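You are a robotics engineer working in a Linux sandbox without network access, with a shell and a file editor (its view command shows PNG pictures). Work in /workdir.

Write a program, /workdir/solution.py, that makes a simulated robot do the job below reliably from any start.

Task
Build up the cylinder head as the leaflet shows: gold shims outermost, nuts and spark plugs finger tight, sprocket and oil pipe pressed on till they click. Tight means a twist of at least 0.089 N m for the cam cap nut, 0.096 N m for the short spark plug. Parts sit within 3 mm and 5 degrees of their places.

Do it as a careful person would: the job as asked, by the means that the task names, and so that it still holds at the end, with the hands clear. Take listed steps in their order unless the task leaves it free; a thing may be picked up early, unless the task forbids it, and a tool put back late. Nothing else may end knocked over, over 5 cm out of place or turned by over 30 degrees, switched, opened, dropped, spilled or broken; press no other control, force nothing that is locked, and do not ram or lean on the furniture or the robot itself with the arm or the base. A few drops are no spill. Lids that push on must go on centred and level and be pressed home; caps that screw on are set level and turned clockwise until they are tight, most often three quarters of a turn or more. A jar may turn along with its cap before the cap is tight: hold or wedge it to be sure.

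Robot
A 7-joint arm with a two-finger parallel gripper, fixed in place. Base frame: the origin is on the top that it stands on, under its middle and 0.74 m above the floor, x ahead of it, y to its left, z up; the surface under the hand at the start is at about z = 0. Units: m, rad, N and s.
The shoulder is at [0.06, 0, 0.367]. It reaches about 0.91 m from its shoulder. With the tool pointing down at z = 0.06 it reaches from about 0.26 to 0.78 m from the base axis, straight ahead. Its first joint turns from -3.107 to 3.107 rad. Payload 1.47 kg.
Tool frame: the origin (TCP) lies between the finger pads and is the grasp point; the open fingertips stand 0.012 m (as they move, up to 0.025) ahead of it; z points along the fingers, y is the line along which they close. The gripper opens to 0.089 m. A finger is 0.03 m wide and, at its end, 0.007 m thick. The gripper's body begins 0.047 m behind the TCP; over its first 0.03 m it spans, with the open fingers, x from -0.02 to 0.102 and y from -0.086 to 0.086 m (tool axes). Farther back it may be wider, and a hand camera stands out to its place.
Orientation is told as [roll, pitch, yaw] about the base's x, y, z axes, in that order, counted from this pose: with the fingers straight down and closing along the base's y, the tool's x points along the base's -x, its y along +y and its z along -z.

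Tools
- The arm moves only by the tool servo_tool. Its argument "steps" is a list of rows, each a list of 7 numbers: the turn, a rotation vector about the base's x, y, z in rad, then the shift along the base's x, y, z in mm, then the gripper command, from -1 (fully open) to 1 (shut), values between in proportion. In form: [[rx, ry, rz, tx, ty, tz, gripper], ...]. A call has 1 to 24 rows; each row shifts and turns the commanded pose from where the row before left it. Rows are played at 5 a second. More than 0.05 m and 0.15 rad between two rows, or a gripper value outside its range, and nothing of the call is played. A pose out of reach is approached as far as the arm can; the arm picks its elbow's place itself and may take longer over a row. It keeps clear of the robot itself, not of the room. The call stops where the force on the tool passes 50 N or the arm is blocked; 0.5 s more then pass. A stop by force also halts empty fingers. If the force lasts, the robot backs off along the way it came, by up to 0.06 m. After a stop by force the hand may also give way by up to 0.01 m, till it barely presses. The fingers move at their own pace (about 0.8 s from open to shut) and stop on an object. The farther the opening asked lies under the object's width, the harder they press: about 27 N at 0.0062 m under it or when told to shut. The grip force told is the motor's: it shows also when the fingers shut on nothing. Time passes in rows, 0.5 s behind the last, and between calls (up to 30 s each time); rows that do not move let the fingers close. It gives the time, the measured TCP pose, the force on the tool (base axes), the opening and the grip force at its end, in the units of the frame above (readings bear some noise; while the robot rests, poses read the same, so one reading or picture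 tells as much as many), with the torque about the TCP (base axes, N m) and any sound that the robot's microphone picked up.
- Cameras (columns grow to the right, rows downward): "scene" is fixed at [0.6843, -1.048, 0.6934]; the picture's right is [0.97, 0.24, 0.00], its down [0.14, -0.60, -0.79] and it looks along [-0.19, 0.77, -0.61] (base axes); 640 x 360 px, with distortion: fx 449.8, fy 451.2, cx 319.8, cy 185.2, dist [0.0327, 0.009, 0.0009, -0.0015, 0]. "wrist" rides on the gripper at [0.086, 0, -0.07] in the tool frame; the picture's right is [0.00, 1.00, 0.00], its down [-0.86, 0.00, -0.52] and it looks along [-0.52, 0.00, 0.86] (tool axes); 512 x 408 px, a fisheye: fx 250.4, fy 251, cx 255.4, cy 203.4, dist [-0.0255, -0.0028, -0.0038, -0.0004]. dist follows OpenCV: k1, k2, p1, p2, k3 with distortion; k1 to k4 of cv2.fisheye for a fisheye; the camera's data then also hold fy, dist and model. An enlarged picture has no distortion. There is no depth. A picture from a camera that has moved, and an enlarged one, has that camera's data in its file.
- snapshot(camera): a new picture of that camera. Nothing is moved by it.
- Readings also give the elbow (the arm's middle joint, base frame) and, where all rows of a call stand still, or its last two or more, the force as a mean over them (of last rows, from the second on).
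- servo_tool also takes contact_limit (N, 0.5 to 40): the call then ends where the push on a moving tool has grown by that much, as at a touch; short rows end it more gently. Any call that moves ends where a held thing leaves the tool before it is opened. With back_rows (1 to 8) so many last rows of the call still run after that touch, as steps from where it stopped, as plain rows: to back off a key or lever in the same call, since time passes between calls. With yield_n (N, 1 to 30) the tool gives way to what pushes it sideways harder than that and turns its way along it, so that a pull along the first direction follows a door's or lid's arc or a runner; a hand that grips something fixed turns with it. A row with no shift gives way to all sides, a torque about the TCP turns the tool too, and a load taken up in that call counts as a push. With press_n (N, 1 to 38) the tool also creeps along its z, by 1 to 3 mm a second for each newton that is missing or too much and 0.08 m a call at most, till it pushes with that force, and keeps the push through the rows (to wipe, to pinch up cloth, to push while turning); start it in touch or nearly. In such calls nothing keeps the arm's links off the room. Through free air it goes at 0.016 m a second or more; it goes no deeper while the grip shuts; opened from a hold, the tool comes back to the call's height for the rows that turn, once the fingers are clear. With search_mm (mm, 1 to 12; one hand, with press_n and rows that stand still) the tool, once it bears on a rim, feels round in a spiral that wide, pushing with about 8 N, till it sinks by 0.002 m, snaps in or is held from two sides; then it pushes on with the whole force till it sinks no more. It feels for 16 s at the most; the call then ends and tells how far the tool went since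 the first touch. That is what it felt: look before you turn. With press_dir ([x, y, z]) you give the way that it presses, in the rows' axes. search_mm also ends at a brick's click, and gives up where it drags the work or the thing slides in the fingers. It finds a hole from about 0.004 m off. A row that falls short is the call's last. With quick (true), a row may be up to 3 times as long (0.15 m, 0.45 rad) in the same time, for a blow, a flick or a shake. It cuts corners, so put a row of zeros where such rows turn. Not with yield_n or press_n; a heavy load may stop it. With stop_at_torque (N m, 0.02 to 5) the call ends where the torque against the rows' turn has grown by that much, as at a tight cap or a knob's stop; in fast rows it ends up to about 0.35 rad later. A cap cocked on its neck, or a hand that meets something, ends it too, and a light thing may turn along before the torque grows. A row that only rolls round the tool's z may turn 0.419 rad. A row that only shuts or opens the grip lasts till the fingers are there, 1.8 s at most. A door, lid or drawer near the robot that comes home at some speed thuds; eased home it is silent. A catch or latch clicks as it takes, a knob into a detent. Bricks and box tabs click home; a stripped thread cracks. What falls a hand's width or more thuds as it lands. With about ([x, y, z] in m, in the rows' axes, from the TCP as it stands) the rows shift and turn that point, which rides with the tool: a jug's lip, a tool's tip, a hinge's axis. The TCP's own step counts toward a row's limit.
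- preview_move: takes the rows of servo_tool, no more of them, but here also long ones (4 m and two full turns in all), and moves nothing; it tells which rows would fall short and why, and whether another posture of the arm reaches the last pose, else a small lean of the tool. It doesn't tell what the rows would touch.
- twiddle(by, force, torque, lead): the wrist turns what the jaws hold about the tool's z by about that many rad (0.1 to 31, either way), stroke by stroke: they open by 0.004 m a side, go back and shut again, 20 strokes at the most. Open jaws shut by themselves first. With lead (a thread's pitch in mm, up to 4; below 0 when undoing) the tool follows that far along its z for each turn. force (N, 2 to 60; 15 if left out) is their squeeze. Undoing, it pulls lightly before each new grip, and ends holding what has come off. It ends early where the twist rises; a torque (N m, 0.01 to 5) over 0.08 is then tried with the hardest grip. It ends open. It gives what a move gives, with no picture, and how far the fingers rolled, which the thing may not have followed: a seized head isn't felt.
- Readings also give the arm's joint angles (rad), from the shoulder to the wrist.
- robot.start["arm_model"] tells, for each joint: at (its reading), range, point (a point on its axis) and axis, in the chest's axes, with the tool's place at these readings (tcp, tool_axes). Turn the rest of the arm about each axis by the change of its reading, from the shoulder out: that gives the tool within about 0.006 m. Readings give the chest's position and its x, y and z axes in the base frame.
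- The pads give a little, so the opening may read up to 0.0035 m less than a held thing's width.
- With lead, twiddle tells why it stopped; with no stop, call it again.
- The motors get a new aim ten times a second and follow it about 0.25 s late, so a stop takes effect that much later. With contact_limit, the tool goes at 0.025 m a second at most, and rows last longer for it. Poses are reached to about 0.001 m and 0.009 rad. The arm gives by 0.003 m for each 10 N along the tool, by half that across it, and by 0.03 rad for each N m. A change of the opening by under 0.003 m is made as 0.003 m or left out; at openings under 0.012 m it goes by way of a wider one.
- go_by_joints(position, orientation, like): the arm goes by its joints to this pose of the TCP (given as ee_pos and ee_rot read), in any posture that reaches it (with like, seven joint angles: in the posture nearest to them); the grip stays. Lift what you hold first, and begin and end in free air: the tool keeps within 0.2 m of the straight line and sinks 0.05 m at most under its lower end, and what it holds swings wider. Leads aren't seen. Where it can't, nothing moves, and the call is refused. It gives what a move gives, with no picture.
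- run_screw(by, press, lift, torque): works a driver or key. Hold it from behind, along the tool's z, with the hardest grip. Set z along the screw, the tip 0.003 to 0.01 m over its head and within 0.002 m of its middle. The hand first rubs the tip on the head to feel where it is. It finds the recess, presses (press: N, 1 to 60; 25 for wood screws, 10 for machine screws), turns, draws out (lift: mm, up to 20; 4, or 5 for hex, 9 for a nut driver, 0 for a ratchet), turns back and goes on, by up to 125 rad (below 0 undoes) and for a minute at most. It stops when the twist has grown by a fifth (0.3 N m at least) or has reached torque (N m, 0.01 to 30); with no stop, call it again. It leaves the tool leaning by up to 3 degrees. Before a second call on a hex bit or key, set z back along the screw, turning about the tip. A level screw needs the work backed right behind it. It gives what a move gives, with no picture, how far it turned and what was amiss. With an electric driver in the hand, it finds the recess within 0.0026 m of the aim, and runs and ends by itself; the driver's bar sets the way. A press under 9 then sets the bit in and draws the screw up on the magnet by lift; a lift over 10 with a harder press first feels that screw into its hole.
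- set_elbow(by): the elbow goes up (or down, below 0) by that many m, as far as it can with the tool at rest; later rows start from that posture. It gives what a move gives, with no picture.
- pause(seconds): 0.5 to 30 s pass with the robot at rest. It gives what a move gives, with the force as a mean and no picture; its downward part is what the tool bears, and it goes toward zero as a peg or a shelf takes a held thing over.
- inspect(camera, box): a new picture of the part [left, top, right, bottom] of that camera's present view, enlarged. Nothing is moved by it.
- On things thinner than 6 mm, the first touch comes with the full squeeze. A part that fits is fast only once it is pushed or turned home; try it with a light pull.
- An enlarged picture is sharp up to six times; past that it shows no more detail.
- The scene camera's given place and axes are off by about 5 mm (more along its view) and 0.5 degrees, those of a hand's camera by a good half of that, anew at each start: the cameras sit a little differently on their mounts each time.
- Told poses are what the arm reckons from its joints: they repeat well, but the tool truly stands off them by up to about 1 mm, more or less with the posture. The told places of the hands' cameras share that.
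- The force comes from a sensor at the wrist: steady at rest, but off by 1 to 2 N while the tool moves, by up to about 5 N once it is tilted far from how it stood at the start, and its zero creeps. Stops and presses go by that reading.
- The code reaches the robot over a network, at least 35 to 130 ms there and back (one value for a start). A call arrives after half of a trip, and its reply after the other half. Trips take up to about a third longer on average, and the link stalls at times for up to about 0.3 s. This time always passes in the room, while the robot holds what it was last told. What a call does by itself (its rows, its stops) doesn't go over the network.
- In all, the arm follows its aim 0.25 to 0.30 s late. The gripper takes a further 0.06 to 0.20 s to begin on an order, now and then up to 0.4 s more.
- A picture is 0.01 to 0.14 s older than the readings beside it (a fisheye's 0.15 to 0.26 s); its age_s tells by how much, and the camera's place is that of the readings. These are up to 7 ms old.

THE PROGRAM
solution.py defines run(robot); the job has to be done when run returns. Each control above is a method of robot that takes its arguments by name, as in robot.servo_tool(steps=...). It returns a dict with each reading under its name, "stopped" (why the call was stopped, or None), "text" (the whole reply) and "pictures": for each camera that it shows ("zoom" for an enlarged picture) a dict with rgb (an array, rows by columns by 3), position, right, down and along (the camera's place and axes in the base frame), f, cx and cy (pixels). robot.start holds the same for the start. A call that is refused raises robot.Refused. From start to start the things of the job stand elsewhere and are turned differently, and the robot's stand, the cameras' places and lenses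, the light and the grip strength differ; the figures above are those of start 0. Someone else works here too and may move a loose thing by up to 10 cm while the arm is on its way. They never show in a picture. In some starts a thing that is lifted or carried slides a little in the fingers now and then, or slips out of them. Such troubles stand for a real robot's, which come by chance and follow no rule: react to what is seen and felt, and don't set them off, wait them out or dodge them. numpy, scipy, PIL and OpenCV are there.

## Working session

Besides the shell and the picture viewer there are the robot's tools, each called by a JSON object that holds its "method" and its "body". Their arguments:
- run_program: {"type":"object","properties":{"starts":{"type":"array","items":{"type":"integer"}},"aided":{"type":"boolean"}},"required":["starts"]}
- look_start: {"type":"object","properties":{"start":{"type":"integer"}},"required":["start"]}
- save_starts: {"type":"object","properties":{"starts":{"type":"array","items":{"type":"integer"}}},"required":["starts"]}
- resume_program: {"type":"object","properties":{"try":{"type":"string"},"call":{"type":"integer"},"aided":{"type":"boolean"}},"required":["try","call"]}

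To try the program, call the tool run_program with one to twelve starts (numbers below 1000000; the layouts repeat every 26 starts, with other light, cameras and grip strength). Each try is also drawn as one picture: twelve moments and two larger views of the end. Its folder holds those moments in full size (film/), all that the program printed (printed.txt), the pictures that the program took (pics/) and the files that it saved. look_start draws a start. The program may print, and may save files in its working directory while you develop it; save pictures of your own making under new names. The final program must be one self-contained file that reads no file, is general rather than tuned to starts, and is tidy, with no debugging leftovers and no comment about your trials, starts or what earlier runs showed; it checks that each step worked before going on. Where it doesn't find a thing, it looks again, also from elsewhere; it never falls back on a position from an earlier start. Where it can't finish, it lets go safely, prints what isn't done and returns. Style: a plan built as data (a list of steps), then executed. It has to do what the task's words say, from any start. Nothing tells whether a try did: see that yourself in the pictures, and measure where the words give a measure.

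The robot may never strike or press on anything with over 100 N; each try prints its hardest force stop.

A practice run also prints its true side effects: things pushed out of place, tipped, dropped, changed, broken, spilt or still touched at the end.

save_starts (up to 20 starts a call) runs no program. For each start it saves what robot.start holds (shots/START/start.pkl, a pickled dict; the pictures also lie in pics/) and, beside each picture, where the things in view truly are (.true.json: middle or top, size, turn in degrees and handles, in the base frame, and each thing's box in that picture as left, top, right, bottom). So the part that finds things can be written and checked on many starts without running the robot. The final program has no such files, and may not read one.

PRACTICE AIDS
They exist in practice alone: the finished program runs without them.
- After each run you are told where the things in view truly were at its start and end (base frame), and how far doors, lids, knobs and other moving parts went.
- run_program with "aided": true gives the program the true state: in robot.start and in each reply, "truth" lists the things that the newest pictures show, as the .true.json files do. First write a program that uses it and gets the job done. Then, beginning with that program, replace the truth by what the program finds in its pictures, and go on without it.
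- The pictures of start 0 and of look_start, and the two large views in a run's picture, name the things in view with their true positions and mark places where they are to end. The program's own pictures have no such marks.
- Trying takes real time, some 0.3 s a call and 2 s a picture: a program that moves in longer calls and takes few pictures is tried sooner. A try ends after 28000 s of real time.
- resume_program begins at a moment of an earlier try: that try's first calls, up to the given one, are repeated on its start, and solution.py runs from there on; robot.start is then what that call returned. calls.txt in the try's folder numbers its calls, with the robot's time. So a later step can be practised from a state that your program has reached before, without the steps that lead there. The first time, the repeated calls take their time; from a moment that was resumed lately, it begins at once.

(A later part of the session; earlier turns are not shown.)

```bash
cd /workdir; cat src/60_grasp.py
```

```text
# ---------------------------------------------------------------- choosing how to take a part and where to put it

HOVER = 40.0
LEAN_RANGE = np.radians((-36, 63))
# Room beside each pad, distance of the hand from other things, and the dislike of having no more than that.
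ROOMS = ((2.0, -4.0, 3.0), (2.5, 0.3, 1.0), (4.0, 1.2, 0.25), (5.0, 3.0, 0.0))
SET_DOWN_COST, AWKWARD = 1.2, 2.5


@dataclass(eq=False)
class Hold:
    tool: np.ndarray    # in the part's frame
    width: float
    cost: float = 0.0
    skew: float = 0.0   # how much wider than that the part is until the pads have turned it square

    def boxes(self, gap):
        return hand_boxes(self.width, self.width + self.skew + 2 * gap)

    @property
    def axial(self):
        return abs(self.tool[2, 2]) > 0.997 and np.hypot(*apply(self.tool, (0, 0, 20))[:2]) < 2.2


@dataclass
class Stance:
    tool: np.ndarray
    opening: float
    cost: float
    way: np.ndarray     # from there to where the hand hovers before and after


@dataclass
class Move:
    hold: Hold
    pick: Stance
    put: Stance
    in_hand: np.ndarray     # the part in the tool frame
    to_seat: bool = False

    @property
    def cost(self):
        return self.hold.cost + self.pick.cost + self.put.cost


@lru_cache
def holds_of(kind):
    """Every way of pinching the part in which nothing but the pads touches it."""
    holds = []
    for point, closing, width, dislike in kind.pinches:
        frame = pose(point) @ turn(align(EY, closing) if closing[1] > -1 else PI * EZ)
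        boxes = hand_boxes(width + 1.5, width + 1.5)
        for swing, aside, bite in itertools.product(headings(360, 10), (0, -6, 6, -11, 11), kind.bites):
            tool = frame @ rot_y(swing) @ shift(-aside, 0, bite - finger_reach(width))
            if not touches(boxes, apply(inv(tool), kind.shape.skin), 0 * HAND_MARGINS):
                holds.append(Hold(tool, width, dislike + 0.003 * aside ** 2 + 0.02 * (max(kind.bites) - bite)))
    return holds


def retreat_of(tool):
    """The way out of a pinch: as nearly upward as the pads allow."""
    return unit(EZ - tool[2, 1] * tool[:3, 1])


def comes_free(part, way, cloud):
    """Whether the part, taken out that way and then upward, gets past what hangs over it."""
    shape = part.kind.shape
    roof = cloud[cloud[:, 2] > apply(part.pose, shape.corners)[:, 2].max() + 1]
    roof = roof[np.linalg.norm((roof - part.centre)[:, :2], axis=1) < shape.radius + np.linalg.norm(way[:2])]
    path = [s * way for s in (0.3, 0.6, 1)] + [way + z * EZ for z in (12, 24, 36, 48)]
    return not any((shape.distance(apply(inv(part.pose), roof - offset)) < 0).any() for offset in path)


def settled(kind, T, head):
    """How a part that is let go at that pose comes to lie."""
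    up = T[:3, :3] @ kind.ups[np.argmax(kind.ups @ T[2, :3])]
    weight = apply(T, kind.shape.balance)
    return shift(*weight[:2], ground(apply(inv(head), weight))) @ resting(kind.shape, turn(align(up, EZ)) @ pose(rotation=T[:3, :3]))


class Planner:
    def __init__(self, bench):
        self.bench, self.arm = bench, bench.arm
        self.shunned = []   # tool poses at which something went wrong

    def ranked(self, tools, extra=0.0):
        """The tool poses that the arm may well reach, the handiest first: (cost, pose)."""
        x, y, z, place = np.moveaxis(tools[:, :3], -1, 0)
        lean, bank = np.arctan2(x[:, 2], -z[:, 2]), np.arcsin(y[:, 2].clip(-1, 1))
        wrist = (place - 200 * z - self.arm.shoulder)[:, :2]
        side = np.abs(wrap(heading_of(y.T) + PI / 2 - heading_of(wrist.T)))
        stretch = self.arm.stretch(tools)
        cost = extra + lean ** 2 * np.where(lean < 0, 1.6, 0.8) + 5 * bank ** 2 + 0.04 * side ** 2
        cost += 2 * (side - 2.6).clip(0) + 6 * (stretch - 0.92).clip(0)
        for T in self.shunned:
            cost += 0.8 * np.exp(-(((tools - T)[:, :3] / (0.5, 0.5, 0.5, 15)) ** 2).sum((1, 2)))
        valid = ((LEAN_RANGE[0] < lean) & (lean < LEAN_RANGE[1]) & (np.abs(bank) < 0.7) & (side < 3.0)
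                 & (stretch < FULL_STRETCH) & (np.linalg.norm(wrist, axis=1) > NEAREST_WRIST))
        return [(cost[k], tools[k]) for k in np.argsort(cost) if valid[k]]

    def room(self, tool, hold, cloud, way=None, way_in=np.zeros(3)):
        """The best stance at the pose that the hand can get to and leave that way (else upward), and get to from `way_in`."""
        stance, way = None, HOVER * retreat_of(tool) if way is None else way
        path = [s * way for s in (0, 0.3, 0.6, 1)] + [way + 40 * EZ] + [way_in, way_in / 2] * int(way_in.any())
        for gap, margin, dislike in ROOMS:
            boxes = hold.boxes(gap)
            if not all(self.bench.is_clear(pose(offset) @ tool, boxes, cloud, margin, min(margin, 0.3)) for offset in path):
                break
            stance = Stance(tool, hold.width + hold.skew + 2 * gap, dislike, way)
        return stance

    def room_to_take(self, part, tool, hold, cloud):
        """The best stance for lifting the part; a hand that leans far may instead draw it back from under something."""
        stances = [self.room(tool, hold, cloud)]
        if tool[2, 2] > -0.8 and (stances[0] is None or stances[0].cost > 1 or not comes_free(part, stances[0].way, cloud)):
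            back = np.cross(tool[:3, 1], retreat_of(tool))
            drawn = self.room(tool, hold, cloud, -55 * back * np.sign(back @ tool[:3, 2]) + 6 * retreat_of(tool))
            stances.append(drawn and replace(drawn, cost=drawn.cost + 0.8))
        return min((stance for stance in stances if stance and comes_free(part, stance.way, cloud)), key=lambda s: s.cost, default=None)

    def best_stance(self, ranked, part, hold, cloud, limit, taking=False, way_in=np.zeros(3), suits=None):
        best, screens = None, [(shape, inv(T)) for shape, T in self.bench.bodies([part]) if shape.radius > 100]
        for cost, tool in ranked:
            if cost >= limit:
                break
            stance = self.room_to_take(part, tool, hold, cloud) if taking else self.room(tool, hold, cloud, way_in=way_in)
            if stance:
                hover = pose(stance.way) @ tool
                points, eye = apply(tool @ inv(hold.tool), part.kind.shape.core[:8]), apply(hover, CAMERA[:3, 3])
                hidden = np.any([shape.hides(apply(S, points), apply(S, eye)) for shape, S in screens], axis=0)
                stance.cost += cost + 1.2 * hidden.mean() * (not way_in.any())
                if (stance.cost < limit and (suits is None or suits(tool @ inv(hold.tool)))
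                        and all(self.bench.posture(T, cloud) is not None for T in (tool, hover, pose(way_in) @ tool))):
                    best, limit = stance, stance.cost
        return best

    def choose(self, part, holds, puts_for, limit=np.inf, **terms):
        """The cheapest move; `puts_for` ranks the tool poses at which a hold may put the part."""
        cloud, options, best = self.bench.obstacles([part]), [], None
        for hold in holds:
            picks = self.ranked(part.pose @ part.kind.symmetries @ hold.tool)
            puts = picks and puts_for(hold)
            if puts:
                options.append((hold.cost + picks[0][0] + puts[0][0], hold, picks, puts))
        for least, hold, picks, puts in sorted(options, key=lambda option: option[0]):
            if least >= limit:
                break
            pick = self.best_stance(picks, part, hold, cloud, limit - hold.cost - puts[0][0], taking=True)
            put = pick and self.best_stance(puts, part, hold, cloud, limit - hold.cost - pick.cost, **terms)
            if put:
                best = Move(hold, pick, put, inv(pick.tool) @ part.pose)
                limit = best.cost
        return best

    def move_for(self, part, step):
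        """Straight to the seat where that is handy, else first to a better place or attitude on the bench."""
        direct = self.to_seat(part, step)
        if direct and (part.fitted or len(part.kind.homes) == 1 or direct.cost < AWKWARD + part.troubles):
            return direct
        move = self.to_bench(part, step, holds_of(part.kind), direct) or direct
        if move is None or move.pick.cost > AWKWARD:
            move = self.to_bench(part, step, self.odd_holds(part), move) or move
        return move

    def odd_holds(self, part):
        """Shallow and skewed pinches, for a part that lies where the plain ones can't get it."""
        kind, holds, rng = part.kind, [], np.random.default_rng(part.troubles)
        skin, cloud = apply(part.pose, kind.shape.skin), self.bench.obstacles([part])
        for _ in range(20000):
            point, closing, width, dislike = kind.pinches[rng.integers(len(kind.pinches))]
            frame = part.pose @ rng.choice(kind.symmetries) @ pose(point)
            closing = frame[:3, :3] @ closing
            skew, lean, aside, bite = rng.uniform((-0.7, LEAN_RANGE[0], -13, 2.5), (0.7, 0.9, 13, 6))
            heading = heading_of(closing) + rng.choice((-PI / 2, PI / 2)) + skew * abs(skew) / 0.7
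            tool = pose(frame[:3, 3]) @ downward(heading, lean) @ shift(-aside, 0, bite - finger_reach(width))
            if abs(closing[2]) < 0.4 and self.ranked(tool[None]):
                x, y, z = apply(inv(tool), skin).T
                span = 2 * np.abs(y[(np.abs(x) < 16) & (z < finger_reach(width) + 1)]).max(initial=width / 2)
                hold = Hold(inv(part.pose) @ tool, width, dislike + 0.003 * aside ** 2 + 0.2 * (6 - bite) + 2 * skew ** 2, span - width)
                if span < 80 and self.room_to_take(part, tool, hold, cloud):
                    holds.append(hold)
            if len(holds) == 200:
                break
        return holds

    def to_seat(self, part, step):
        bench, holds = self.bench, holds_of(part.kind)
        if step.thread and (part.fitted or not step.stands):
            cloud, home = bench.obstacles([part]), step.pose_at(bench.head, 0)
            holds = [hold for hold in holds if hold.axial and all(
                bench.is_clear(T, hold.boxes(4), cloud, -1, 0) for T in home @ rolls(12) @ hold.tool)]
        seats = step.pose_at(bench.head, step.thread + step.play - 1.5) @ rolls(ROUND if step.thread else step.kind.spins)
        move = self.choose(part, holds, lambda hold: self.ranked(seats @ hold.tool), way_in=step.out(bench.head) * step.standoff)
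        return move and replace(move, to_seat=True)

    def to_bench(self, part, step, holds, rival):
        """A move, cheaper than the rival, that sets the part down on a free spot, as nearly in its final attitude as may be."""
        if not part.kind.rests:
            return None
        spots, top, cloud = self.free_spots(part), step.seat[2, :3], self.bench.obstacles([part])

        def can_be_raised(T):
            """A part that is left lying must be open to a hand that leans over its top end."""
            T = settled(part.kind, T, self.bench.head)
            if abs(T[2, :3] @ top) > 0.5:
                return True
            probe = pose(apply(T, part.kind.shape.centre) + 3 * EZ) @ downward(heading_of(T[:3, :3] @ top), -0.5) @ shift(z=-25)
            handy = self.ranked(probe[None])
            return bool(handy and handy[0][0] < 0.8 and self.room(probe, Hold(probe, 30), cloud) and self.bench.posture(probe, cloud) is not None)

        limit = rival.cost if rival else np.inf
        return self.choose(part, holds, lambda hold: self.bench_puts(part, hold, spots, top), limit, suits=can_be_raised)

    def put_away(self, part, hold, step):
        """Where a part that is in the hand may be set down; None for one that is better put back."""
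        puts = [] if len(part.kind.homes) == 1 else self.bench_puts(part, hold, self.free_spots(part), step.seat[2, :3])
        return self.best_stance(puts, part, hold, self.bench.obstacles([part]), np.inf)

    def bench_puts(self, part, hold, spots, top):
        """Ranked tool poses that set the part down. It may be let go leaning by less than would topple it."""
        kind, found = part.kind, []
        frames = np.array([pose(spot) @ roll for spot in spots for roll in rolls(ROUND)]).reshape(-1, 4, 4)
        turns, corners = np.arccos((kind.ups @ top).clip(-1, 1)), corners_of(hold.boxes(4))
        for (x, y, z), still_to_turn in zip(kind.ups @ hold.tool[:3, :3], turns - turns.min()):
            lean = np.arctan2(x, -z)
            for left in np.radians((0, 10, 20, 28)) if abs(y) < 0.05 else ():
                tool = downward(0, lean - np.sign(lean) * left)
                tool = pose(resting(kind.shape, tool @ inv(hold.tool))[:3, 3] - (tool @ inv(hold.tool))[:3, 3]) @ tool
                if left <= abs(lean) and (apply(tool, corners)[:, 2] > np.repeat(HAND_MARGINS, 8) + 1).all():
                    found += self.ranked(frames @ tool, 3 * left ** 2 + 4 * still_to_turn + SET_DOWN_COST)[:60]
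        return sorted(found, key=lambda put: put[0])

    def free_spots(self, part):
        """A few places with room all round, well within reach and near the part."""
        bench = self.bench
        local = grid((-420, 421), (-100, 230), 0, 15).reshape(-1, 3)
        local[:, 2] = ground(local)
        around = box((-1, 1), (-1, 1), (0,)) * (part.kind.shape.radius + 12)
        local = local[(ground(local[:, None] + around) == local[:, 2:]).all(1)]
        places, cloud = apply(bench.head, local), bench.obstacles([part])
        room = cKDTree(cloud[cloud[:, 2] > BOARD_TOP + 1, :2]).query(places[:, :2])[0] - part.kind.shape.radius
        reach = np.linalg.norm((places - self.arm.shoulder)[:, :2], axis=1)
        cost = (np.linalg.norm(places - part.centre, axis=1) / 400 + (60 - room).clip(0) / 20
                + (np.abs(reach - 500) - 120).clip(0) / 50 + (local[:, 2] == 0) * (0.4 + (-40 - local[:, 1]).clip(0) / 50))
        spots = []
        for k in np.argsort(cost):
            if room[k] > 20 and len(spots) < 5 and all(np.linalg.norm(places[k] - spot) > 60 for spot in spots):
                spots.append(places[k])
        return spots
```

```bash
cd /workdir; cat src/30_vision.py src/47_parts.py
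```

```text
# ---------------------------------------------------------------- pictures and fitting shapes to their edges

CHANCE = 0.4    # a match no better than this tells nothing


class View:
    """One picture with its camera. A hand camera's known mounting error is taken out."""

    def __init__(self, picture, mounting=np.eye(4)):
        u, _, vt = np.linalg.svd(np.column_stack([picture[k] for k in ("right", "down", "along")]))
        self.told = pose(np.asarray(picture["position"]) * 1000, u @ vt)
        self.camera = self.told @ mounting
        self.fingers = []
        self.focal = np.array([picture["f"], picture.get("fy", picture["f"])])
        self.middle = np.array([picture["cx"], picture["cy"]])
        self.distortion = picture.get("dist")
        self.rgb = np.ascontiguousarray(picture["rgb"])
        self.size = np.array(self.rgb.shape[1::-1])
        tone = cv2.GaussianBlur(np.log(self.rgb.astype(np.float32) + 20), (0, 0), 0.8)
        self.slopes = [cv2.Sobel(tone, cv2.CV_32F, dx, 1 - dx, scale=1 / 8) for dx in (1, 0)]
        self.free = self.telling = np.ones(self.rgb.shape[:2], np.uint8)
        self.foreign = np.zeros(self.rgb.shape[:2], np.float32)
        self._maps = {}

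    @property
    def eye(self):
        return self.camera[:3, 3]

    def project(self, points):
        local = (points - self.eye) @ self.camera[:3, :3]
        xy = local[..., :2] / np.maximum(local[..., 2:], 1.0)
        if self.distortion is not None:
            r2 = (xy ** 2).sum(-1, keepdims=True).clip(0, 2)
            xy = xy * (1 + self.distortion[0] * r2 + self.distortion[1] * r2 ** 2)
        return xy * self.focal + self.middle

    def shows(self, pixels, border=2):
        return ((pixels >= border) & (pixels <= self.size - 1 - border)).all(-1)

    def scale_at(self, point):
        """Pixels per mm."""
        return self.focal[0] / max((point - self.eye) @ self.camera[:3, 2], 1.0)

    def ray(self, pixel):
        return self.camera[:3, :3] @ np.append((pixel - self.middle) / self.focal, 1)

    def sample(self, image, pixels):
        pixels = pixels.astype(np.float32)
        return cv2.remap(image, pixels[..., 0], pixels[..., 1], cv2.INTER_LINEAR)

    def contrast(self, pixels, normals):
        """The colour step across the given normals, less the step along them."""
        gx, gy = (self.sample(slope, pixels) for slope in self.slopes)
        nx, ny = normals[:, None, :1], normals[:, None, 1:]
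        return np.linalg.norm(gx * nx + gy * ny, axis=-1) - 1.5 * np.linalg.norm(gx * ny - gy * nx, axis=-1)

    @cached_property
    def edges(self):
        """For each of 12 directions, how surely an edge runs through each pixel."""
        gx, gy = self.slopes
        xx, xy, yy = ((a * b).sum(-1) for a, b in ((gx, gx), (gx, gy), (gy, gy)))
        maps = []
        for a in np.arange(12) * PI / 12:
            c, s = np.float32(np.cos(a)), np.float32(np.sin(a))
            across = np.sqrt(np.abs(c * c * xx + 2 * c * s * xy + s * s * yy))
            along = np.sqrt(np.abs(xx + yy - across ** 2))
            maps.append(edge_certainty(across - 1.5 * along - 0.5 * cv2.blur(across, (9, 9))))
        return (255 * np.array(maps)).astype(np.uint8)

    def mask(self, bodies, rim=0):
        """1 where the bodies show, and for `rim` pixels around them."""
        mask = np.zeros(self.rgb.shape[:2], np.uint8)
        for shape, T in bodies:
            for hull in shape.hulls:
                points = apply(T, hull.points)
                ahead = (points - self.eye) @ self.camera[:3, 2] - 20
                if ahead.min() < 0 < ahead.max():
                    i, j = np.nonzero(np.outer(ahead > 0, ahead < 0))
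                    points = np.vstack([points[ahead > 0], points[i] + (points[j] - points[i]) * (ahead[i] / (ahead[i] - ahead[j]))[:, None]])
                if ahead.max() > 0:
                    cv2.fillConvexPoly(mask, cv2.convexHull(self.project(points).astype(np.int32)), 1)
        return widened(mask, rim)

    def explain(self, bodies, head):
        """Sets the known bodies aside, and marks what has not the colour of the board or the mat (above 0)."""
        self._maps = {}
        scale = self.focal[0] / np.linalg.norm(self.eye * EZ / self.camera[2, 2])
        self.free = 1 - self.mask([*bodies, *self.fingers], round(1.5 * scale))
        rgb = cv2.GaussianBlur(self.rgb, (0, 0), max(1.0, 0.4 * scale)).astype(np.float32)
        tone = np.log(rgb + 8)
        hue, readable = tone[..., ::2] - tone[..., 1:2], (self.free > 0) & (rgb.max(-1) < 245)
        plate, board, table = (self.mask([(shape, head)]) for shape in (NAME_PLATE, BOARD, MAT))
        away, seam = np.full(board.shape, np.inf, np.float32), plate.copy()
        for area in (plate, board & (1 - plate), table & (1 - board)):
            seam |= widened(area, round(2 * scale)) & widened(1 - area, round(3 * scale))
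            if (readable & (area > 0)).sum() > 200 * scale ** 2:
                off = np.linalg.norm(hue - np.median(hue[readable & (area > 0)], axis=0), axis=-1)
                away = np.where(widened(area, round(2 * scale)), np.minimum(away, off), away)
        self.foreign = np.clip((away - 0.11) / 0.1, np.float32(0.5) * widened(plate, round(2 * scale)) - 0.5, 0.5) * (readable & np.isfinite(away))
        near_thing = widened(cv2.blur(self.foreign, (5, 5)), round(2 * scale)) > 0.2
        self.telling = self.free * ((widened(table, round(2 * scale)) > seam) | near_thing)

    def evidence_maps(self, step, border):
        """Evidence for (above 0) and against an edge of each direction, and a thing: shrunk by `step`, with a border."""
        if (step, border) not in self._maps:
            maps = [(widened(sure * self.telling, (step + 1) // 2) / np.float32(255) - CHANCE) * self.telling for sure in self.edges]
            maps = [cv2.GaussianBlur(np.float32(m[::step, ::step]), (3, 3), 0.6) for m in [*maps, self.foreign]]
            self._maps[step, border] = np.pad(maps, ((0, 0), (border, border + 1), (border, border + 1)))
        return self._maps[step, border]


def widened(image, pixels):
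    return cv2.dilate(image, np.ones((2 * pixels + 1,) * 2))


def edge_certainty(contrast):
    return np.clip((contrast - 0.006) / 0.03, 0, 1)


def outline(shape, T, view, screens=()):
    """The shape's edge points that the view shows: their indices, pixels and normals in the picture."""
    index = shape.edges_seen_from(apply(inv(T), view.eye))
    points = apply(T, shape.points[index])
    pixels = view.project(points)
    keep = view.shows(pixels)
    for screen, S in [*screens, *view.fingers]:
        keep[keep] = ~screen.hides(apply(inv(S), points[keep]), apply(inv(S), view.eye))
    index, points, pixels = index[keep], points[keep], pixels[keep]
    along = unit(view.project(points + 0.1 * shape.tangents[index] @ T[:3, :3].T) - pixels)
    return index, pixels, along[:, ::-1] * (1, -1)


def edge_profiles(view, pixels, normals, reach):
    offsets = np.arange(-int(2 * reach) - 6, int(2 * reach) + 7) / 2
    contrast = view.contrast(pixels[:, None] + offsets[None, :, None] * normals[:, None], normals)
    crisp = contrast[:, 6:-6] - 0.5 * np.minimum(contrast[:, :-12], contrast[:, 12:]).clip(0)
    return offsets[6:-6], contrast[:, 5:-5], crisp


def nearest_edges(view, pixels, normals, reach):
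    """For each point, how far along its normal the likeliest edge lies, and how sure that edge is."""
    offsets, contrast, crisp = edge_profiles(view, pixels, normals, reach)
    before, here, after = contrast[:, :-2], contrast[:, 1:-1], contrast[:, 2:]
    sure = edge_certainty(crisp) * ((here >= before) & (here > after))
    liking = sure * np.abs(here) ** 0.3 * np.exp(-(offsets / reach) ** 2)
    at = np.arange(len(pixels)), liking.argmax(1)
    bend = np.minimum(before[at] - 2 * here[at] + after[at], -1e-6)
    return offsets[at[1]] + 0.25 * np.clip((before[at] - after[at]) / bend, -1, 1), sure[at]


@dataclass
class Fit:
    pose: np.ndarray
    match: float = 0.0      # the share of the expected edges that are there
    evidence: float = 0.0   # from edges and colour, in mm of edge
    length: float = 0.0     # of the edges that should show, mm


def judge(shape, T, views, screens=(), tolerance=0.45):
    found = length = evidence = 0.0
    for view in views:
        index, pixels, normals = outline(shape, T, view, screens)
        if len(index):
            scale = view.scale_at(apply(T, shape.centre))
            slack = max(1.2, tolerance * scale)
            offset, sure = nearest_edges(view, pixels, normals, 1.5 * slack)
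            sure = sure * np.exp(-(offset / slack) ** 4)
            found += sure @ shape.lengths[index]
            length += shape.lengths[index].sum()
            evidence += (sure - CHANCE) * view.sample(view.telling, pixels[None])[0] @ shape.lengths[index]
            if view.foreign.any():
                around = view.mask([(shape, T)], round(4 * scale)) > view.mask([(shape, T)], round(2 * scale))
                spill = view.foreign[around].clip(0).sum() / (around.sum() + 1)
                evidence += (view.sample(view.foreign, view.project(apply(T, shape.core))[None]).mean() - 4 * spill) * shape.girth
    return Fit(T, found / max(length, 1e-6), evidence / (len(views) + 0.5), length)


def refine(shape, T, views, reaches=(3, 2, 1.2, 0.8), slack=(9, 9, 9, 0.3, 0.3, 0.3), axes=np.eye(3),
           screens=(), prior=None):
    """Pulls pose T onto the pictures' edges. `reaches` are the search widths in mm, round by round;
    `slack` is how far the pose may be off `prior` along and about `axes`."""
    prior = T if prior is None else prior
    stiffness = np.kron(np.eye(2), axes.T) / np.array(slack)[:, None]
    for reach in reaches:
        pairs = []
        for view in views:
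            index, pixels, normals = outline(shape, T, view, screens)
            if len(index) > 5:
                scale = view.scale_at(apply(T, shape.centre))
                width = max(2.0, reach * scale)
                offset, sure = nearest_edges(view, pixels, normals, width)
                pairs.append((view, shape.points[index], pixels + offset[:, None] * normals, normals, sure, width))
        for _ in range(4):
            centre = apply(T, shape.centre)
            rows, errors = [stiffness], [stiffness @ np.r_[apply(prior, shape.centre) - centre, rotvec_between(T, prior)]]
            for view, local, target, normals, sure, width in pairs:
                points = apply(T, local)
                pixels = view.project(points)
                error = ((target - pixels) * normals).sum(1)
                slope = np.column_stack([((view.project(points + e) - pixels) * normals).sum(1) for e in 0.01 * np.eye(3)]) * 100
                weight = np.sqrt(sure / (1 + (3 * error / width) ** 2)) / width
                rows.append(np.column_stack([slope, np.cross(points - centre, slope)]) * weight[:, None])
                errors.append(error * weight)
            step = np.linalg.lstsq(np.vstack(rows), np.concatenate(errors), rcond=None)[0]
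            T = pose(step[:3]) @ turned_about(T, centre, step[3:])
    return judge(shape, T, views, screens, min(0.45, 0.6 * reaches[-1]))


def match_map(shape, T, views, moves, grain):
    """For each of the moves, the evidence (mm of edge) that the shape lies there."""
    centre = apply(T, shape.centre)
    score, seen = np.zeros(moves.shape[:2]), 0.5
    for view in views:
        index = shape.edges_seen_from(apply(inv(T), view.eye))
        length, index = shape.lengths[index].sum(), index[::1 + len(index) // (20 + 2 * int(shape.radius))]
        points, step = apply(T, shape.points[index]), max(1, round(grain * view.scale_at(centre)))
        pixels, offsets = view.project(points), (view.project(centre + moves) - view.project(centre)) / step
        along = view.project(points + 0.1 * shape.tangents[index] @ T[:3, :3].T) - pixels
        bins = np.round(np.arctan2(along[:, 1], along[:, 0]) / PI * 12 + 6).astype(int) % 12
        n = 8 * int(np.abs(offsets).max() / 8 + 1)
        maps = view.evidence_maps(step, 2 * n)
        for pixels, layers, weight in ((pixels, bins, length), (view.project(apply(T, shape.core)), -1, shape.girth)):
            rows = np.column_stack([np.round(pixels / step) + n, np.zeros(len(pixels)) + layers]).astype(int)
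            total = np.zeros((2 * n + 1, 2 * n + 1), np.float32)
            for x, y, k in rows[((rows[:, :2] >= 0) & (rows[:, :2] < np.array(maps.shape[:0:-1]) - 2 * n)).all(1)].tolist():
                total += maps[k, y:y + 2 * n + 1, x:x + 2 * n + 1]
            score += view.sample(total, offsets + n) * weight / len(rows)
        seen += view.shows(view.project(centre + moves))
    return score / seen


def slide(shape, T, views, reach, grain=1.0):
    """The best place for the shape when it slides level by up to `reach` mm: its evidence and the pose."""
    moves = grid((-reach, reach + 0.1), (-reach, reach + 0.1), 0, grain)
    score = match_map(shape, T, views, moves, grain)
    return score.max(), pose(moves.reshape(-1, 3)[score.argmax()]) @ T

def ground(points):
    """The height of the table or the board under points of the head frame."""
    return BOARD_TOP * ((np.abs(points[..., 0]) < BOARD_X[1]) & (points[..., 1] > BOARD_Y[0]) & (points[..., 1] < BOARD_Y[1]))


def resting(shape, attitude):
    """The pose in that attitude with the weight over the origin and the lowest point on z = 0."""
    return shift(*-apply(attitude, shape.balance)[:2], -apply(attitude, shape.corners)[:, 2].min()) @ attitude


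def showing(views, point, border=0):
    return [view for view in views if view.shows(view.project(point), border)]


def tinted(kind, views, points, anywhere=False):
    """How much of the kind's colour shows around the points, from 0 to 1, in the view that shows most."""
    shares = [np.zeros(points.shape[:2])]
    for view in views if kind.tint else ():
        colour = np.clip((np.log(view.rgb + np.float32(12)) @ np.float32(kind.tint) - 0.85) / 0.3, 0, 1)
        blur = 4 * view.scale_at(points.mean((0, 1)))
        shares.append(view.sample(cv2.GaussianBlur(colour * (view.free | anywhere), (0, 0), blur), view.project(points)))
    return np.max(shares, axis=0)


def sweep(kind, views, head, x, y):
    """Places in the ranges (head frame) where a part of that kind may lie, the likeliest first."""
    grain, tile, found = 2.0, 100, []
    poses = [resting(kind.shape, rot_z(a) @ attitude) for attitude, angles in kind.rests for a in angles]
    for u, v in itertools.product(np.arange(*x, tile), np.arange(*y, tile)):
        places = grid((u - 4, u + tile + 4), (v - 4, v + tile + 4), 0, grain)
        places[..., 2] = ground(places)
        middle = np.array([u + tile / 2, v + tile / 2, 8])
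        near = showing(views, apply(head, middle), -60)
        moves = (places - middle) @ head[:3, :3].T
        score = np.max([match_map(kind.shape, head @ pose(middle) @ T, near, moves, grain) for T in poses], axis=0)
        score += 100 * tinted(kind, near, apply(head, places + (0, 0, 6)))
        peaks = (score >= cv2.dilate(score, np.ones((9, 9)))) & (score > 15)
        found += zip(score[peaks], apply(head, places[peaks]))
    places = np.array([place for _, place in sorted(found, key=lambda f: -f[0])])
    return [p for k, p in enumerate(places) if (np.linalg.norm(places[:k, :2] - p[:2], axis=1) > 0.5 * kind.shape.radius + 4).all()]


def identify(kind, place, views, head, screens, reach=8, tries=4):
    """The likeliest ways in which a part of that kind lies near the place."""
    shape, local = kind.shape, apply(inv(head), place)
    views = showing(views, place, -10)
    guesses = []
    for height in np.unique(ground(local + box((-1, 1), (-1, 1), (0,)) * shape.radius)):
        for k, (attitude, angles) in enumerate(kind.rests + kind.props):
            slid = [slide(shape, shift(*place[:2], height) @ resting(shape, rot_z(a) @ attitude), views, reach, 1.5) for a in angles]
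            scores = np.array([score for score, _ in slid])
            peaks = np.flatnonzero(scores >= np.maximum(np.roll(scores, 1), np.roll(scores, -1)))
            guesses += [(*slid[peak], k >= len(kind.rests)) for peak in peaks]
    guesses.sort(key=lambda g: -g[0] * (0.9 if g[2] else 1))
    return [refine(shape, T, views, slack=(9, 9, 3, 0.1, 0.1, 0.3) if is_propped else (9, 9, 0.15, 0.003, 0.003, 0.3), screens=screens)
            for _, T, is_propped in guesses[:tries]]


def overlap(shape, T, bodies):
    """The share of the shape that lies inside the bodies."""
    points = apply(T, shape.core)
    return np.any([other.distance(apply(inv(S), points)) < 0 for other, S in bodies], axis=0).mean()


def find_parts(wanted, views, head, bodies, x, y, convinces):
    """Looks for so many parts of each kind in the ranges (head frame) and gives the likeliest: (kind, fit)."""
    for view in views:
        view.explain(bodies, head)
    fits = [(kind, max(identify(kind, place, views, head, bodies), key=lambda fit: fit.evidence))
            for kind, count in wanted.items() for place in sweep(kind, views, head, x, y)[:count + 4]]
    found = []
    for kind, fit in sorted(fits, key=lambda f: -f[1].evidence / np.sqrt(f[0].shape.girth)):
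        others = bodies + [(BOARD, head)] + [(k.shape, f.pose) for k, f in found]
        missing = wanted[kind] > sum(k is kind for k, _ in found)
        if missing and convinces(kind, fit) and overlap(kind.shape, fit.pose, others) < 0.25:
            found.append((kind, fit))
    return found


def edge_support(shape, T, views, screens, reaches=(1.2, 0.8)):
    """How well the edges alone bear out the pose, when each picture may shift it a little."""
    fits = [refine(shape, T, [view], reaches, (1, 1, 1, 0.02, 0.02, 0.02), screens=screens) for view in views]
    found, length = sum(fit.match * fit.length for fit in fits), sum(fit.length for fit in fits)
    return Fit(T, found / max(length, 1e-6), (found - CHANCE * length) / 1.5, length)


def right_way_round(kind, T, views, screens):
    """By how much the pictures speak for the pose rather than for its twin."""
    this, other = (edge_support(kind.shape, guess, views, screens, (1.2, 0.8, 0.4)) for guess in (T, T @ kind.twin))
    return this.evidence - other.evidence


def tint_of(kind, T, views):
    return tinted(kind, views, apply(T, kind.shape.centre)[None, None], anywhere=True).item()
```

```bash
cd /workdir; cat dev/lg.sh; cat dev/trace.py; ls runs/022_start9; ls runs/022_start9/ov | tail -30
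```

```text
#!/bin/sh
grep -v "seat 0\|grip w\|track True\|gauge v\|push True\|TOUCH\|set down" /workdir/runs/$1/log.txt | cut -c1-${2:-170}

# ---- development tracing (not part of the final program)
import os as _os, functools as _ft, traceback as _tb
_S=dict(f=None,fits=[],views=[],n=0,t=0.0,truth=[],depth=0,calls=0)
QUICK=globals().get('QUICK',False)
def _H(): return inv(_S['f'].bench.head) if _S['f'] else np.eye(4)
def _p(v): return '('+','.join('%.1f'%x for x in v)+')'
def _at(part): return _p(apply(_H(),part.centre))+'z%.2f'%part.pose[2,2]
def _lean(T): return '%d/%d'%(np.degrees(np.arctan2(T[2,0],-T[2,2])),np.degrees(np.arcsin(T[2,1].clip(-1,1))))
def L(*a): log('%6.1f'%_S['t'],*a)
def _true(part,T=None):
    c=apply(part.pose if T is None else T,part.kind.shape.centre); key=part.kind.name.split()[-1]
    ts=[t for t in _S['truth'] or [] if t['name'].split()[-1]==key]
    if not ts: return ''
    t=min(ts,key=lambda t:np.linalg.norm(np.array(t['centre'])*1000-c))
    return ' TRUE-est%s t%s'%(_p(_H()[:3,:3]@(np.array(t['centre'])*1000-c)),t['tilt'])
_read0=Hand.read
def _read(s,r):
    _read0(s,r); _S['t']=r.get('t',0)
    with open('joints.txt','a') as f: f.write('%.1f %s %s %s\n'%(_S['t'],_p(s.tool[:3,3]),' '.join('%.2f'%q for q in s.joints),r.get('elbow')))
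    said=_said(s.text) if _S['f'] else []
    if said: L('   said',said,'at',_p(apply(_H(),s.tool[:3,3])),'F',_p(_H()[:3,:3]@s.force),'w%.1f'%s.opening)
Hand.read=_read
_refine0=refine
def refine(*a,**k):
    f=_refine0(*a,**k); _S['fits'].append((a[0],f)); return f
_es0=edge_support
def edge_support(*a,**k):
    f=_es0(*a,**k); _S.setdefault('es',[]).append(f); return f
_pic0=Hand.picture
def _pic(s,p,r):
    v=_pic0(s,p,r); _S['views'].append(v); _S['n']+=1; v.n=_S['n']; b=_S['f'].bench
    with open('state.pkl','ab') as f: _pickle.dump(dict(n=v.n,told=v.told,focal=v.focal,middle=v.middle,mounting=s.mounting,opening=s.opening,head=b.head,leaflet=b.leaflet,joints=s.joints,tool=s.tool,truth=_S['truth'],
        parts=[(q.kind.name,q.pose,q.fitted,q.looks) for q in b.parts],held=b.parts.index(b.held) if b.held else None,in_hand=b.in_hand),f)
    return v
Hand.picture=_pic
def _draw(label,extra=()):
    b=_S['f'].bench; _os.makedirs('ov',exist_ok=True)
    for v in _S['views']:
        im=(255*(v.rgb[:,:,::-1]/255.)**.8).astype(np.uint8)
        items=list(extra)+([(b.held.kind.shape,v.tool@b.in_hand)] if b.held else [])
        for k,(shape,T) in enumerate(items):
            for q in outline(shape,T,v,[it for it in items if it[0] is not shape])[1]: cv2.circle(im,tuple(np.round(q*8).astype(int)),7,(255,0,255) if shape is HEAD else (0,0,255),-1,cv2.LINE_AA,3)
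        cv2.putText(im,'%d %s'%(v.n,label),(4,16),0,.55,(0,255,255),1,cv2.LINE_AA)
        cv2.imwrite('ov/%03d_%s.jpg'%(v.n,label.split()[0]),im,[1,80])
    _S['views']=[]
def _wrap(cls,name):
    def deco(after):
        orig=getattr(cls,name)
        def w(s,*a,**k):
            i=len(_S['fits']); b=_S['f'].bench; pre=dict(in_hand=b.in_hand,pose=a[0].pose if a and isinstance(a[0],Part) else None,t=_time.time()); r=None
            try: r=orig(s,*a,**k); return r
            finally:
                try: after(s,r,[f for f in _S['fits'][i:]],pre,*a,**k)
                except Exception: log(_tb.format_exc())
        setattr(cls,name,w); return after
    return deco
def _m(fits,head=False): return '/'.join('%.2f'%f.match for sh,f in fits if (sh is HEAD)==head)
def _dh(b,pre):
    c=b.held.kind.shape.centre
    return 'dhand%s %s'%(_p(apply(b.in_hand,c)-apply(pre['in_hand'],c)),_p(np.degrees(rotvec_between(pre['in_hand'],b.in_hand))))
@_wrap(Scout,'find_head')
def _(s,r,fits,pre): L('head',_p(s.bench.head[:3,3]),'%.1f'%np.degrees(heading_of(s.bench.head[:,0])),_m(fits,True)); _S['views']=[]
@_wrap(Scout,'take_stock')
def _(s,r,fits,pre,*a):
    L('stock',' '.join(p.kind.name[:4]+'(%d,%d,%d z%.1f)'%(*apply(_H(),p.centre),p.pose[2,2]) for p in s.bench.parts if not p.fitted and not p.looks),'shims',[p.kind.name[0] for p in s.bench.parts if p.kind in SHIMS],'%.0fs'%(_time.time()-pre['t']))
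    _draw('stock',[(p.kind.shape,p.pose) for p in s.bench.parts])
@_wrap(Scout,'examine')
def _(s,r,fits,pre,part):
    L('examine',part.kind.name,r,_at(part),'moved',_p(part.centre-apply(pre['pose'],part.kind.shape.centre)),'ev',' '.join('%.0f'%f.evidence for sh,f in fits[:6]),'es',' '.join('%.0f/%.2f'%(f.evidence,f.match) for f in _S.pop('es',[])[:6]),_true(part)); _draw('examine',[(part.kind.shape,part.pose)])
@_wrap(Scout,'track')
def _(s,r,fits,pre,part):
    L('  track',r,_m(fits),'len%.0f'%fits[0][1].length,'moved',_p(_H()[:3,:3]@(apply(fits[0][1].pose,part.kind.shape.centre)-apply(pre['pose'],part.kind.shape.centre))),_true(part)); _draw('track',[(part.kind.shape,fits[0][1].pose)])
@_wrap(Scout,'sight_grip')
def _(s,r,fits,pre):
    b=s.bench; L('  grip w%.1f'%s.hand.opening,_m(fits),_dh(b,pre),_true(b.held,s.hand.tool@b.in_hand)); _draw('grip')
@_wrap(Scout,'sight_seat')
def _(s,r,fits,pre,step):
    b=s.bench; h=fits[-1][1].pose; T=s.hand.tool@b.in_hand if r is None else r[1]; own=[f for f in fits if f[0] is not HEAD]
    slid=max(own[1:],key=lambda f:f[1].evidence)[1]; c=step.kind.shape.centre
    L('  seat %.2f/%.2f'%(own[0][1].match,slid.match),'slid',_p(s.hand.tool[:3,:3].T@(apply(slid.pose,c)-apply(own[0][1].pose,c))),_dh(b,pre),'head',_m(fits,True),_p(apply(_H(),h[:3,3])),'off',_p(apply(inv(h),apply(T,c))-apply(step.seat,c)),_true(b.held,T)); _draw('seat',[(HEAD,h)])
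@_wrap(Scout,'gauge')
def _(s,r,fits,pre,step):
    own=[f for sh,f in fits if sh is step.kind.shape]
    L('  gauge views',len(_S['views']),'best %.2f'%max(f.match for f in own),'head',_m(fits,True),*(('gap %.1f aside %.1f'%step.gap_of(s.bench.head,step.part.pose),_true(step.part)) if step.part else ('LOST',))); _draw('gauge',[(HEAD,s.bench.head)]+([(step.kind.shape,step.part.pose)] if step.part else []))
@_wrap(Planner,'move_for')
def _(s,m,fits,pre,part,step):
    L('PLAN',step,_at(part),'NONE' if m is None else '%s c%.1f w%d %s o%d > %s o%d at %s'%('seat' if m.to_seat else 'DOWN',m.cost,m.hold.width,_lean(m.pick.tool),m.pick.opening,_lean(m.put.tool),m.put.opening,_p(apply(_H(),m.put.tool[:3,3]))),'%.0fs'%(_time.time()-pre['t']))
@_wrap(Fitter,'push_in')
def _(s,r,fits,pre,step,head): L('  push',r,'gap %.1f aside %.1f'%step.gap_of(head,s.hand.tool@s.bench.in_hand),'F',_p(_H()[:3,:3]@s.hand.force))
@_wrap(Fitter,'click')
def _(s,r,fits,pre,step,n): L('  click',r,'gap %.1f'%step.gap_of(s.bench.head,s.hand.tool@s.bench.in_hand)[0])
@_wrap(Fitter,'set_down')
def _(s,r,fits,pre,st,goal): L('  set down',_m(fits)); _draw('down')
_st0=Bench.straighten
def _st(s):
    q=s.hand.joints; t=_S['t']; _st0(s); L('  straighten',' '.join('%.2f'%x for x in q),'>',' '.join('%.2f'%x for x in s.hand.joints),'%.1fs'%(_S['t']-t))
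Bench.straighten=_st
_fm0=Scout.forget_missing
def _fm(s,views):
    i=len(_S['fits']); n=len(s.bench.parts); _fm0(s,views)
    L('  verify',' '.join('%.2f'%(f.evidence/sh.girth) for sh,f in _S['fits'][i:] if f.length),'dropped',n-len(s.bench.parts))
Scout.forget_missing=_fm
if QUICK:
    def _screw(s,step):
        s.hand.twiddle(2.2,TIGHT,LEAD); return True
    Fitter.screw=_screw
    _done0=Fitter.is_done; _g0=Scout.gauge
    Fitter.is_done=lambda s,step: bool(step.fast and step.part) if step.thread else _done0(s,step)
    def _g(s,step):
        fast=step.fast; step.fast=step.fast and not step.thread; _g0(s,step); step.fast=fast
    Scout.gauge=_g
_print0=print
def print(*a): L('PRINT',*a); _print0(str(a[0])[:60]) if str(a[0]).startswith(('Not done','Stopped','The cyl')) else 0
_init0=Fitter.__init__
class _Robot:
    def __init__(s,r): s._r=r
    def __getattr__(s,k):
        x=getattr(s._r,k)
        if k not in('inspect',): return x
        def f(**kw):
            r=x(**kw); _S['truth']=r.get('truth'); return r
        return f
def _init(s,robot): _init0(s,_Robot(robot)); _S['f']=s
Fitter.__init__=_init
_run0=run
def run(robot):
    log(_os.getcwd())
    try: _run0(robot)
    except Exception: log(_tb.format_exc()); _print0('DEV CRASH')
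    finally: L('END real %.0fs'%(_time.time()-_T0))
calls.txt
film
film.png
joints.txt
log.txt
ov
pics
printed.txt
solution.py
state.pkl
106_stock.jpg
107_stock.jpg
108_examine.jpg
109_examine.jpg
110_stock.jpg
111_stock.jpg
112_stock.jpg
113_stock.jpg
114_stock.jpg
115_stock.jpg
116_stock.jpg
117_stock.jpg
118_stock.jpg
119_stock.jpg
120_stock.jpg
121_stock.jpg
122_examine.jpg
123_examine.jpg
124_stock.jpg
125_stock.jpg
126_stock.jpg
127_stock.jpg
128_stock.jpg
129_stock.jpg
130_stock.jpg
131_stock.jpg
132_stock.jpg
133_stock.jpg
134_stock.jpg
135_stock.jpg
```

```bash
cd /workdir; awk '$1+0>480 && $1+0<640' runs/022_start9/log.txt | cut -c1-230 | head -110
```

```text
 484.1    said ['fingers rolled: 19.199', 'strokes: 7'] at (-50.9,-64.0,108.0) F (-0.1,-0.1,-0.2) w18.4
 519.5    said ['fingers rolled: 5.812', 'strokes: 4', 'stopped: the twist at the wrist rose to the torque asked for'] at (-50.8,-64.0,107.3) F (-0.4,0.1,-0.2) w18.4
 520.5   gauge views 1 best 0.62 head 0.70 gap 0.6 aside 0.1 
 530.0 examine plug True (379.8,211.1,9.7)z0.09 moved (1.9,-1.9,-0.7) ev 91 93 107 44 109 47 es 120/0.68 122/0.68 132/0.70 -4/0.39 130/0.69 2/0.40 
 530.0 PLAN plug at (50, -64) (379.8,211.1,9.7)z0.09 seat c1.7 w12 -25/0 o22 > 59/0 o22 at (37.1,-76.9,116.5) 0s
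 541.4   track True 0.61 len310 moved (0.5,0.9,0.0) 
 546.0   grip w11.6 0.54 dhand(0.5,-0.0,-0.2) (0.1,0.1,0.2) 
 555.6   seat 0.28/0.50 slid (1.0,0.0,-0.5) dhand(1.0,0.0,-0.5) (-0.0,5.0,0.0) head 0.80 (-1.0,-1.0,0.2) off (0.9,-0.4,26.3) 
 557.1   seat 0.44/0.50 slid (-1.0,-0.0,-0.3) dhand(0.0,-0.0,0.0) (-0.0,-0.0,-0.0) head 0.82 (-0.2,-1.2,0.3) off (-0.8,0.3,15.2) 
 558.5   seat 0.41/0.47 slid (-1.0,0.0,-0.3) dhand(0.0,0.0,0.0) (0.0,-0.0,0.0) head 0.81 (-0.6,-0.9,0.2) off (0.8,-0.5,15.1) 
 560.0   seat 0.46/0.51 slid (-2.4,0.0,2.1) dhand(0.0,-0.0,0.0) (-0.0,0.0,0.0) head 0.75 (-0.7,-0.9,0.3) off (-0.6,1.0,15.4) 
 562.5    said ['stopped in row 3: TOUCH'] at (38.0,-76.4,121.3) F (-0.4,1.9,0.6) w11.2
 578.6    said ['the tool went since the first touch: [0.0026, -0.0038, -0.0102]', 'stopped in row 2: the held thing left the tool; the commanded pose is now the measured one'] at (35.0,-79.2,110.9) F (-0.5,1.9,0.1) w0.0
 578.6   push None gap 3.1 aside 4.1 F (-0.5,1.9,0.1)
 578.6 PRINT plug at (50, -64): it slipped out of the fingers
 584.1   straighten -0.26 1.10 0.91 1.57 0.12 1.10 -1.98 > 0.32 0.76 0.09 1.54 0.82 1.40 -2.33 3.2s
 597.5   straighten 1.52 0.10 -0.64 2.14 -0.18 0.77 0.97 > 0.91 0.08 -0.02 2.13 -0.27 0.78 1.02 2.6s
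 600.6   verify 0.43 0.65 dropped 0
 600.6 stock tapp(-338,-114,27 z1.0) nut(-314,69,21 z1.0) tapp(-130,59,27 z1.0) nut(-191,-111,21 z1.0) nut(-181,-74,21 z1.0) tapp(-125,-145,11 z1.0) nut(-359,26,6 z1.0) tapp(-102,169,27 z1.0) shims ['g', 'b', 'g', 'b'] 1s
 600.6   gauge views 0 best 0.20 head 0.72/0.71/0.83 LOST
 600.6 PRINT plug at (50, -64): it is not on its seat
 621.8   verify 0.41 0.41 0.34 0.41 0.73 0.90 0.54 0.79 1.01 0.55 0.99 0.72 dropped 0
 621.8 stock tapp(-338,-114,27 z1.0) nut(-314,69,21 z1.0) tapp(-130,59,27 z1.0) nut(-191,-111,21 z1.0) nut(-181,-74,21 z1.0) tapp(-125,-145,11 z1.0) nut(-359,26,6 z1.0) tapp(-102,169,27 z1.0) plug(-111,232,14 z0.1) shims ['g', 'b'
```

```bash
cd /workdir; ls runs/022_start9/ov | sed -n 75,110p | tr '\n' ' '; cat mont.py | head -30
```

```text
078_grip.jpg 079_seat.jpg 080_seat.jpg 081_gauge.jpg 082_track.jpg 083_grip.jpg 084_gauge.jpg 085_examine.jpg 086_examine.jpg 087_track.jpg 088_grip.jpg 089_seat.jpg 090_seat.jpg 091_seat.jpg 092_seat.jpg 093_stock.jpg 094_stock.jpg 095_stock.jpg 096_stock.jpg 097_stock.jpg 098_stock.jpg 099_stock.jpg 100_stock.jpg 101_stock.jpg 102_stock.jpg 103_stock.jpg 104_stock.jpg 105_stock.jpg 106_stock.jpg 107_stock.jpg 108_examine.jpg 109_examine.jpg 110_stock.jpg 111_stock.jpg 112_stock.jpg 113_stock.jpg import sys,cv2,glob,numpy as np
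def mont(ims,cols,out='v/a.png',scale=1,labels=None):
    h=max(i.shape[0] for i in ims); w=max(i.shape[1] for i in ims)
    rows=(len(ims)+cols-1)//cols
    M=np.zeros((rows*h,cols*w,3),np.uint8)
    for k,i in enumerate(ims):
        i=i.copy()
        if i.ndim==2: i=cv2.cvtColor(i,cv2.COLOR_GRAY2BGR)
        cv2.putText(i,str(k if labels is None else labels[k]),(3,16),0,0.55,(0,255,255),2)
        M[k//cols*h:k//cols*h+i.shape[0],k%cols*w:k%cols*w+i.shape[1]]=i
    if scale!=1: M=cv2.resize(M,None,fx=scale,fy=scale,interpolation=cv2.INTER_AREA)
    cv2.imwrite(out,M)
if __name__=='__main__':
    fs=sorted(glob.glob(sys.argv[1]))
    if len(sys.argv)>4: fs=eval('fs['+sys.argv[4]+']')
    mont([cv2.imread(f) for f in fs],int(sys.argv[2]),scale=float(sys.argv[3]),labels=[f.split('/')[-1][:-4] for f in fs])
```

```bash
cd /workdir; python3 mont.py 'runs/022_start9/ov/*.jpg' 3 0.9 '86:95'
```

```text
(no output)
```

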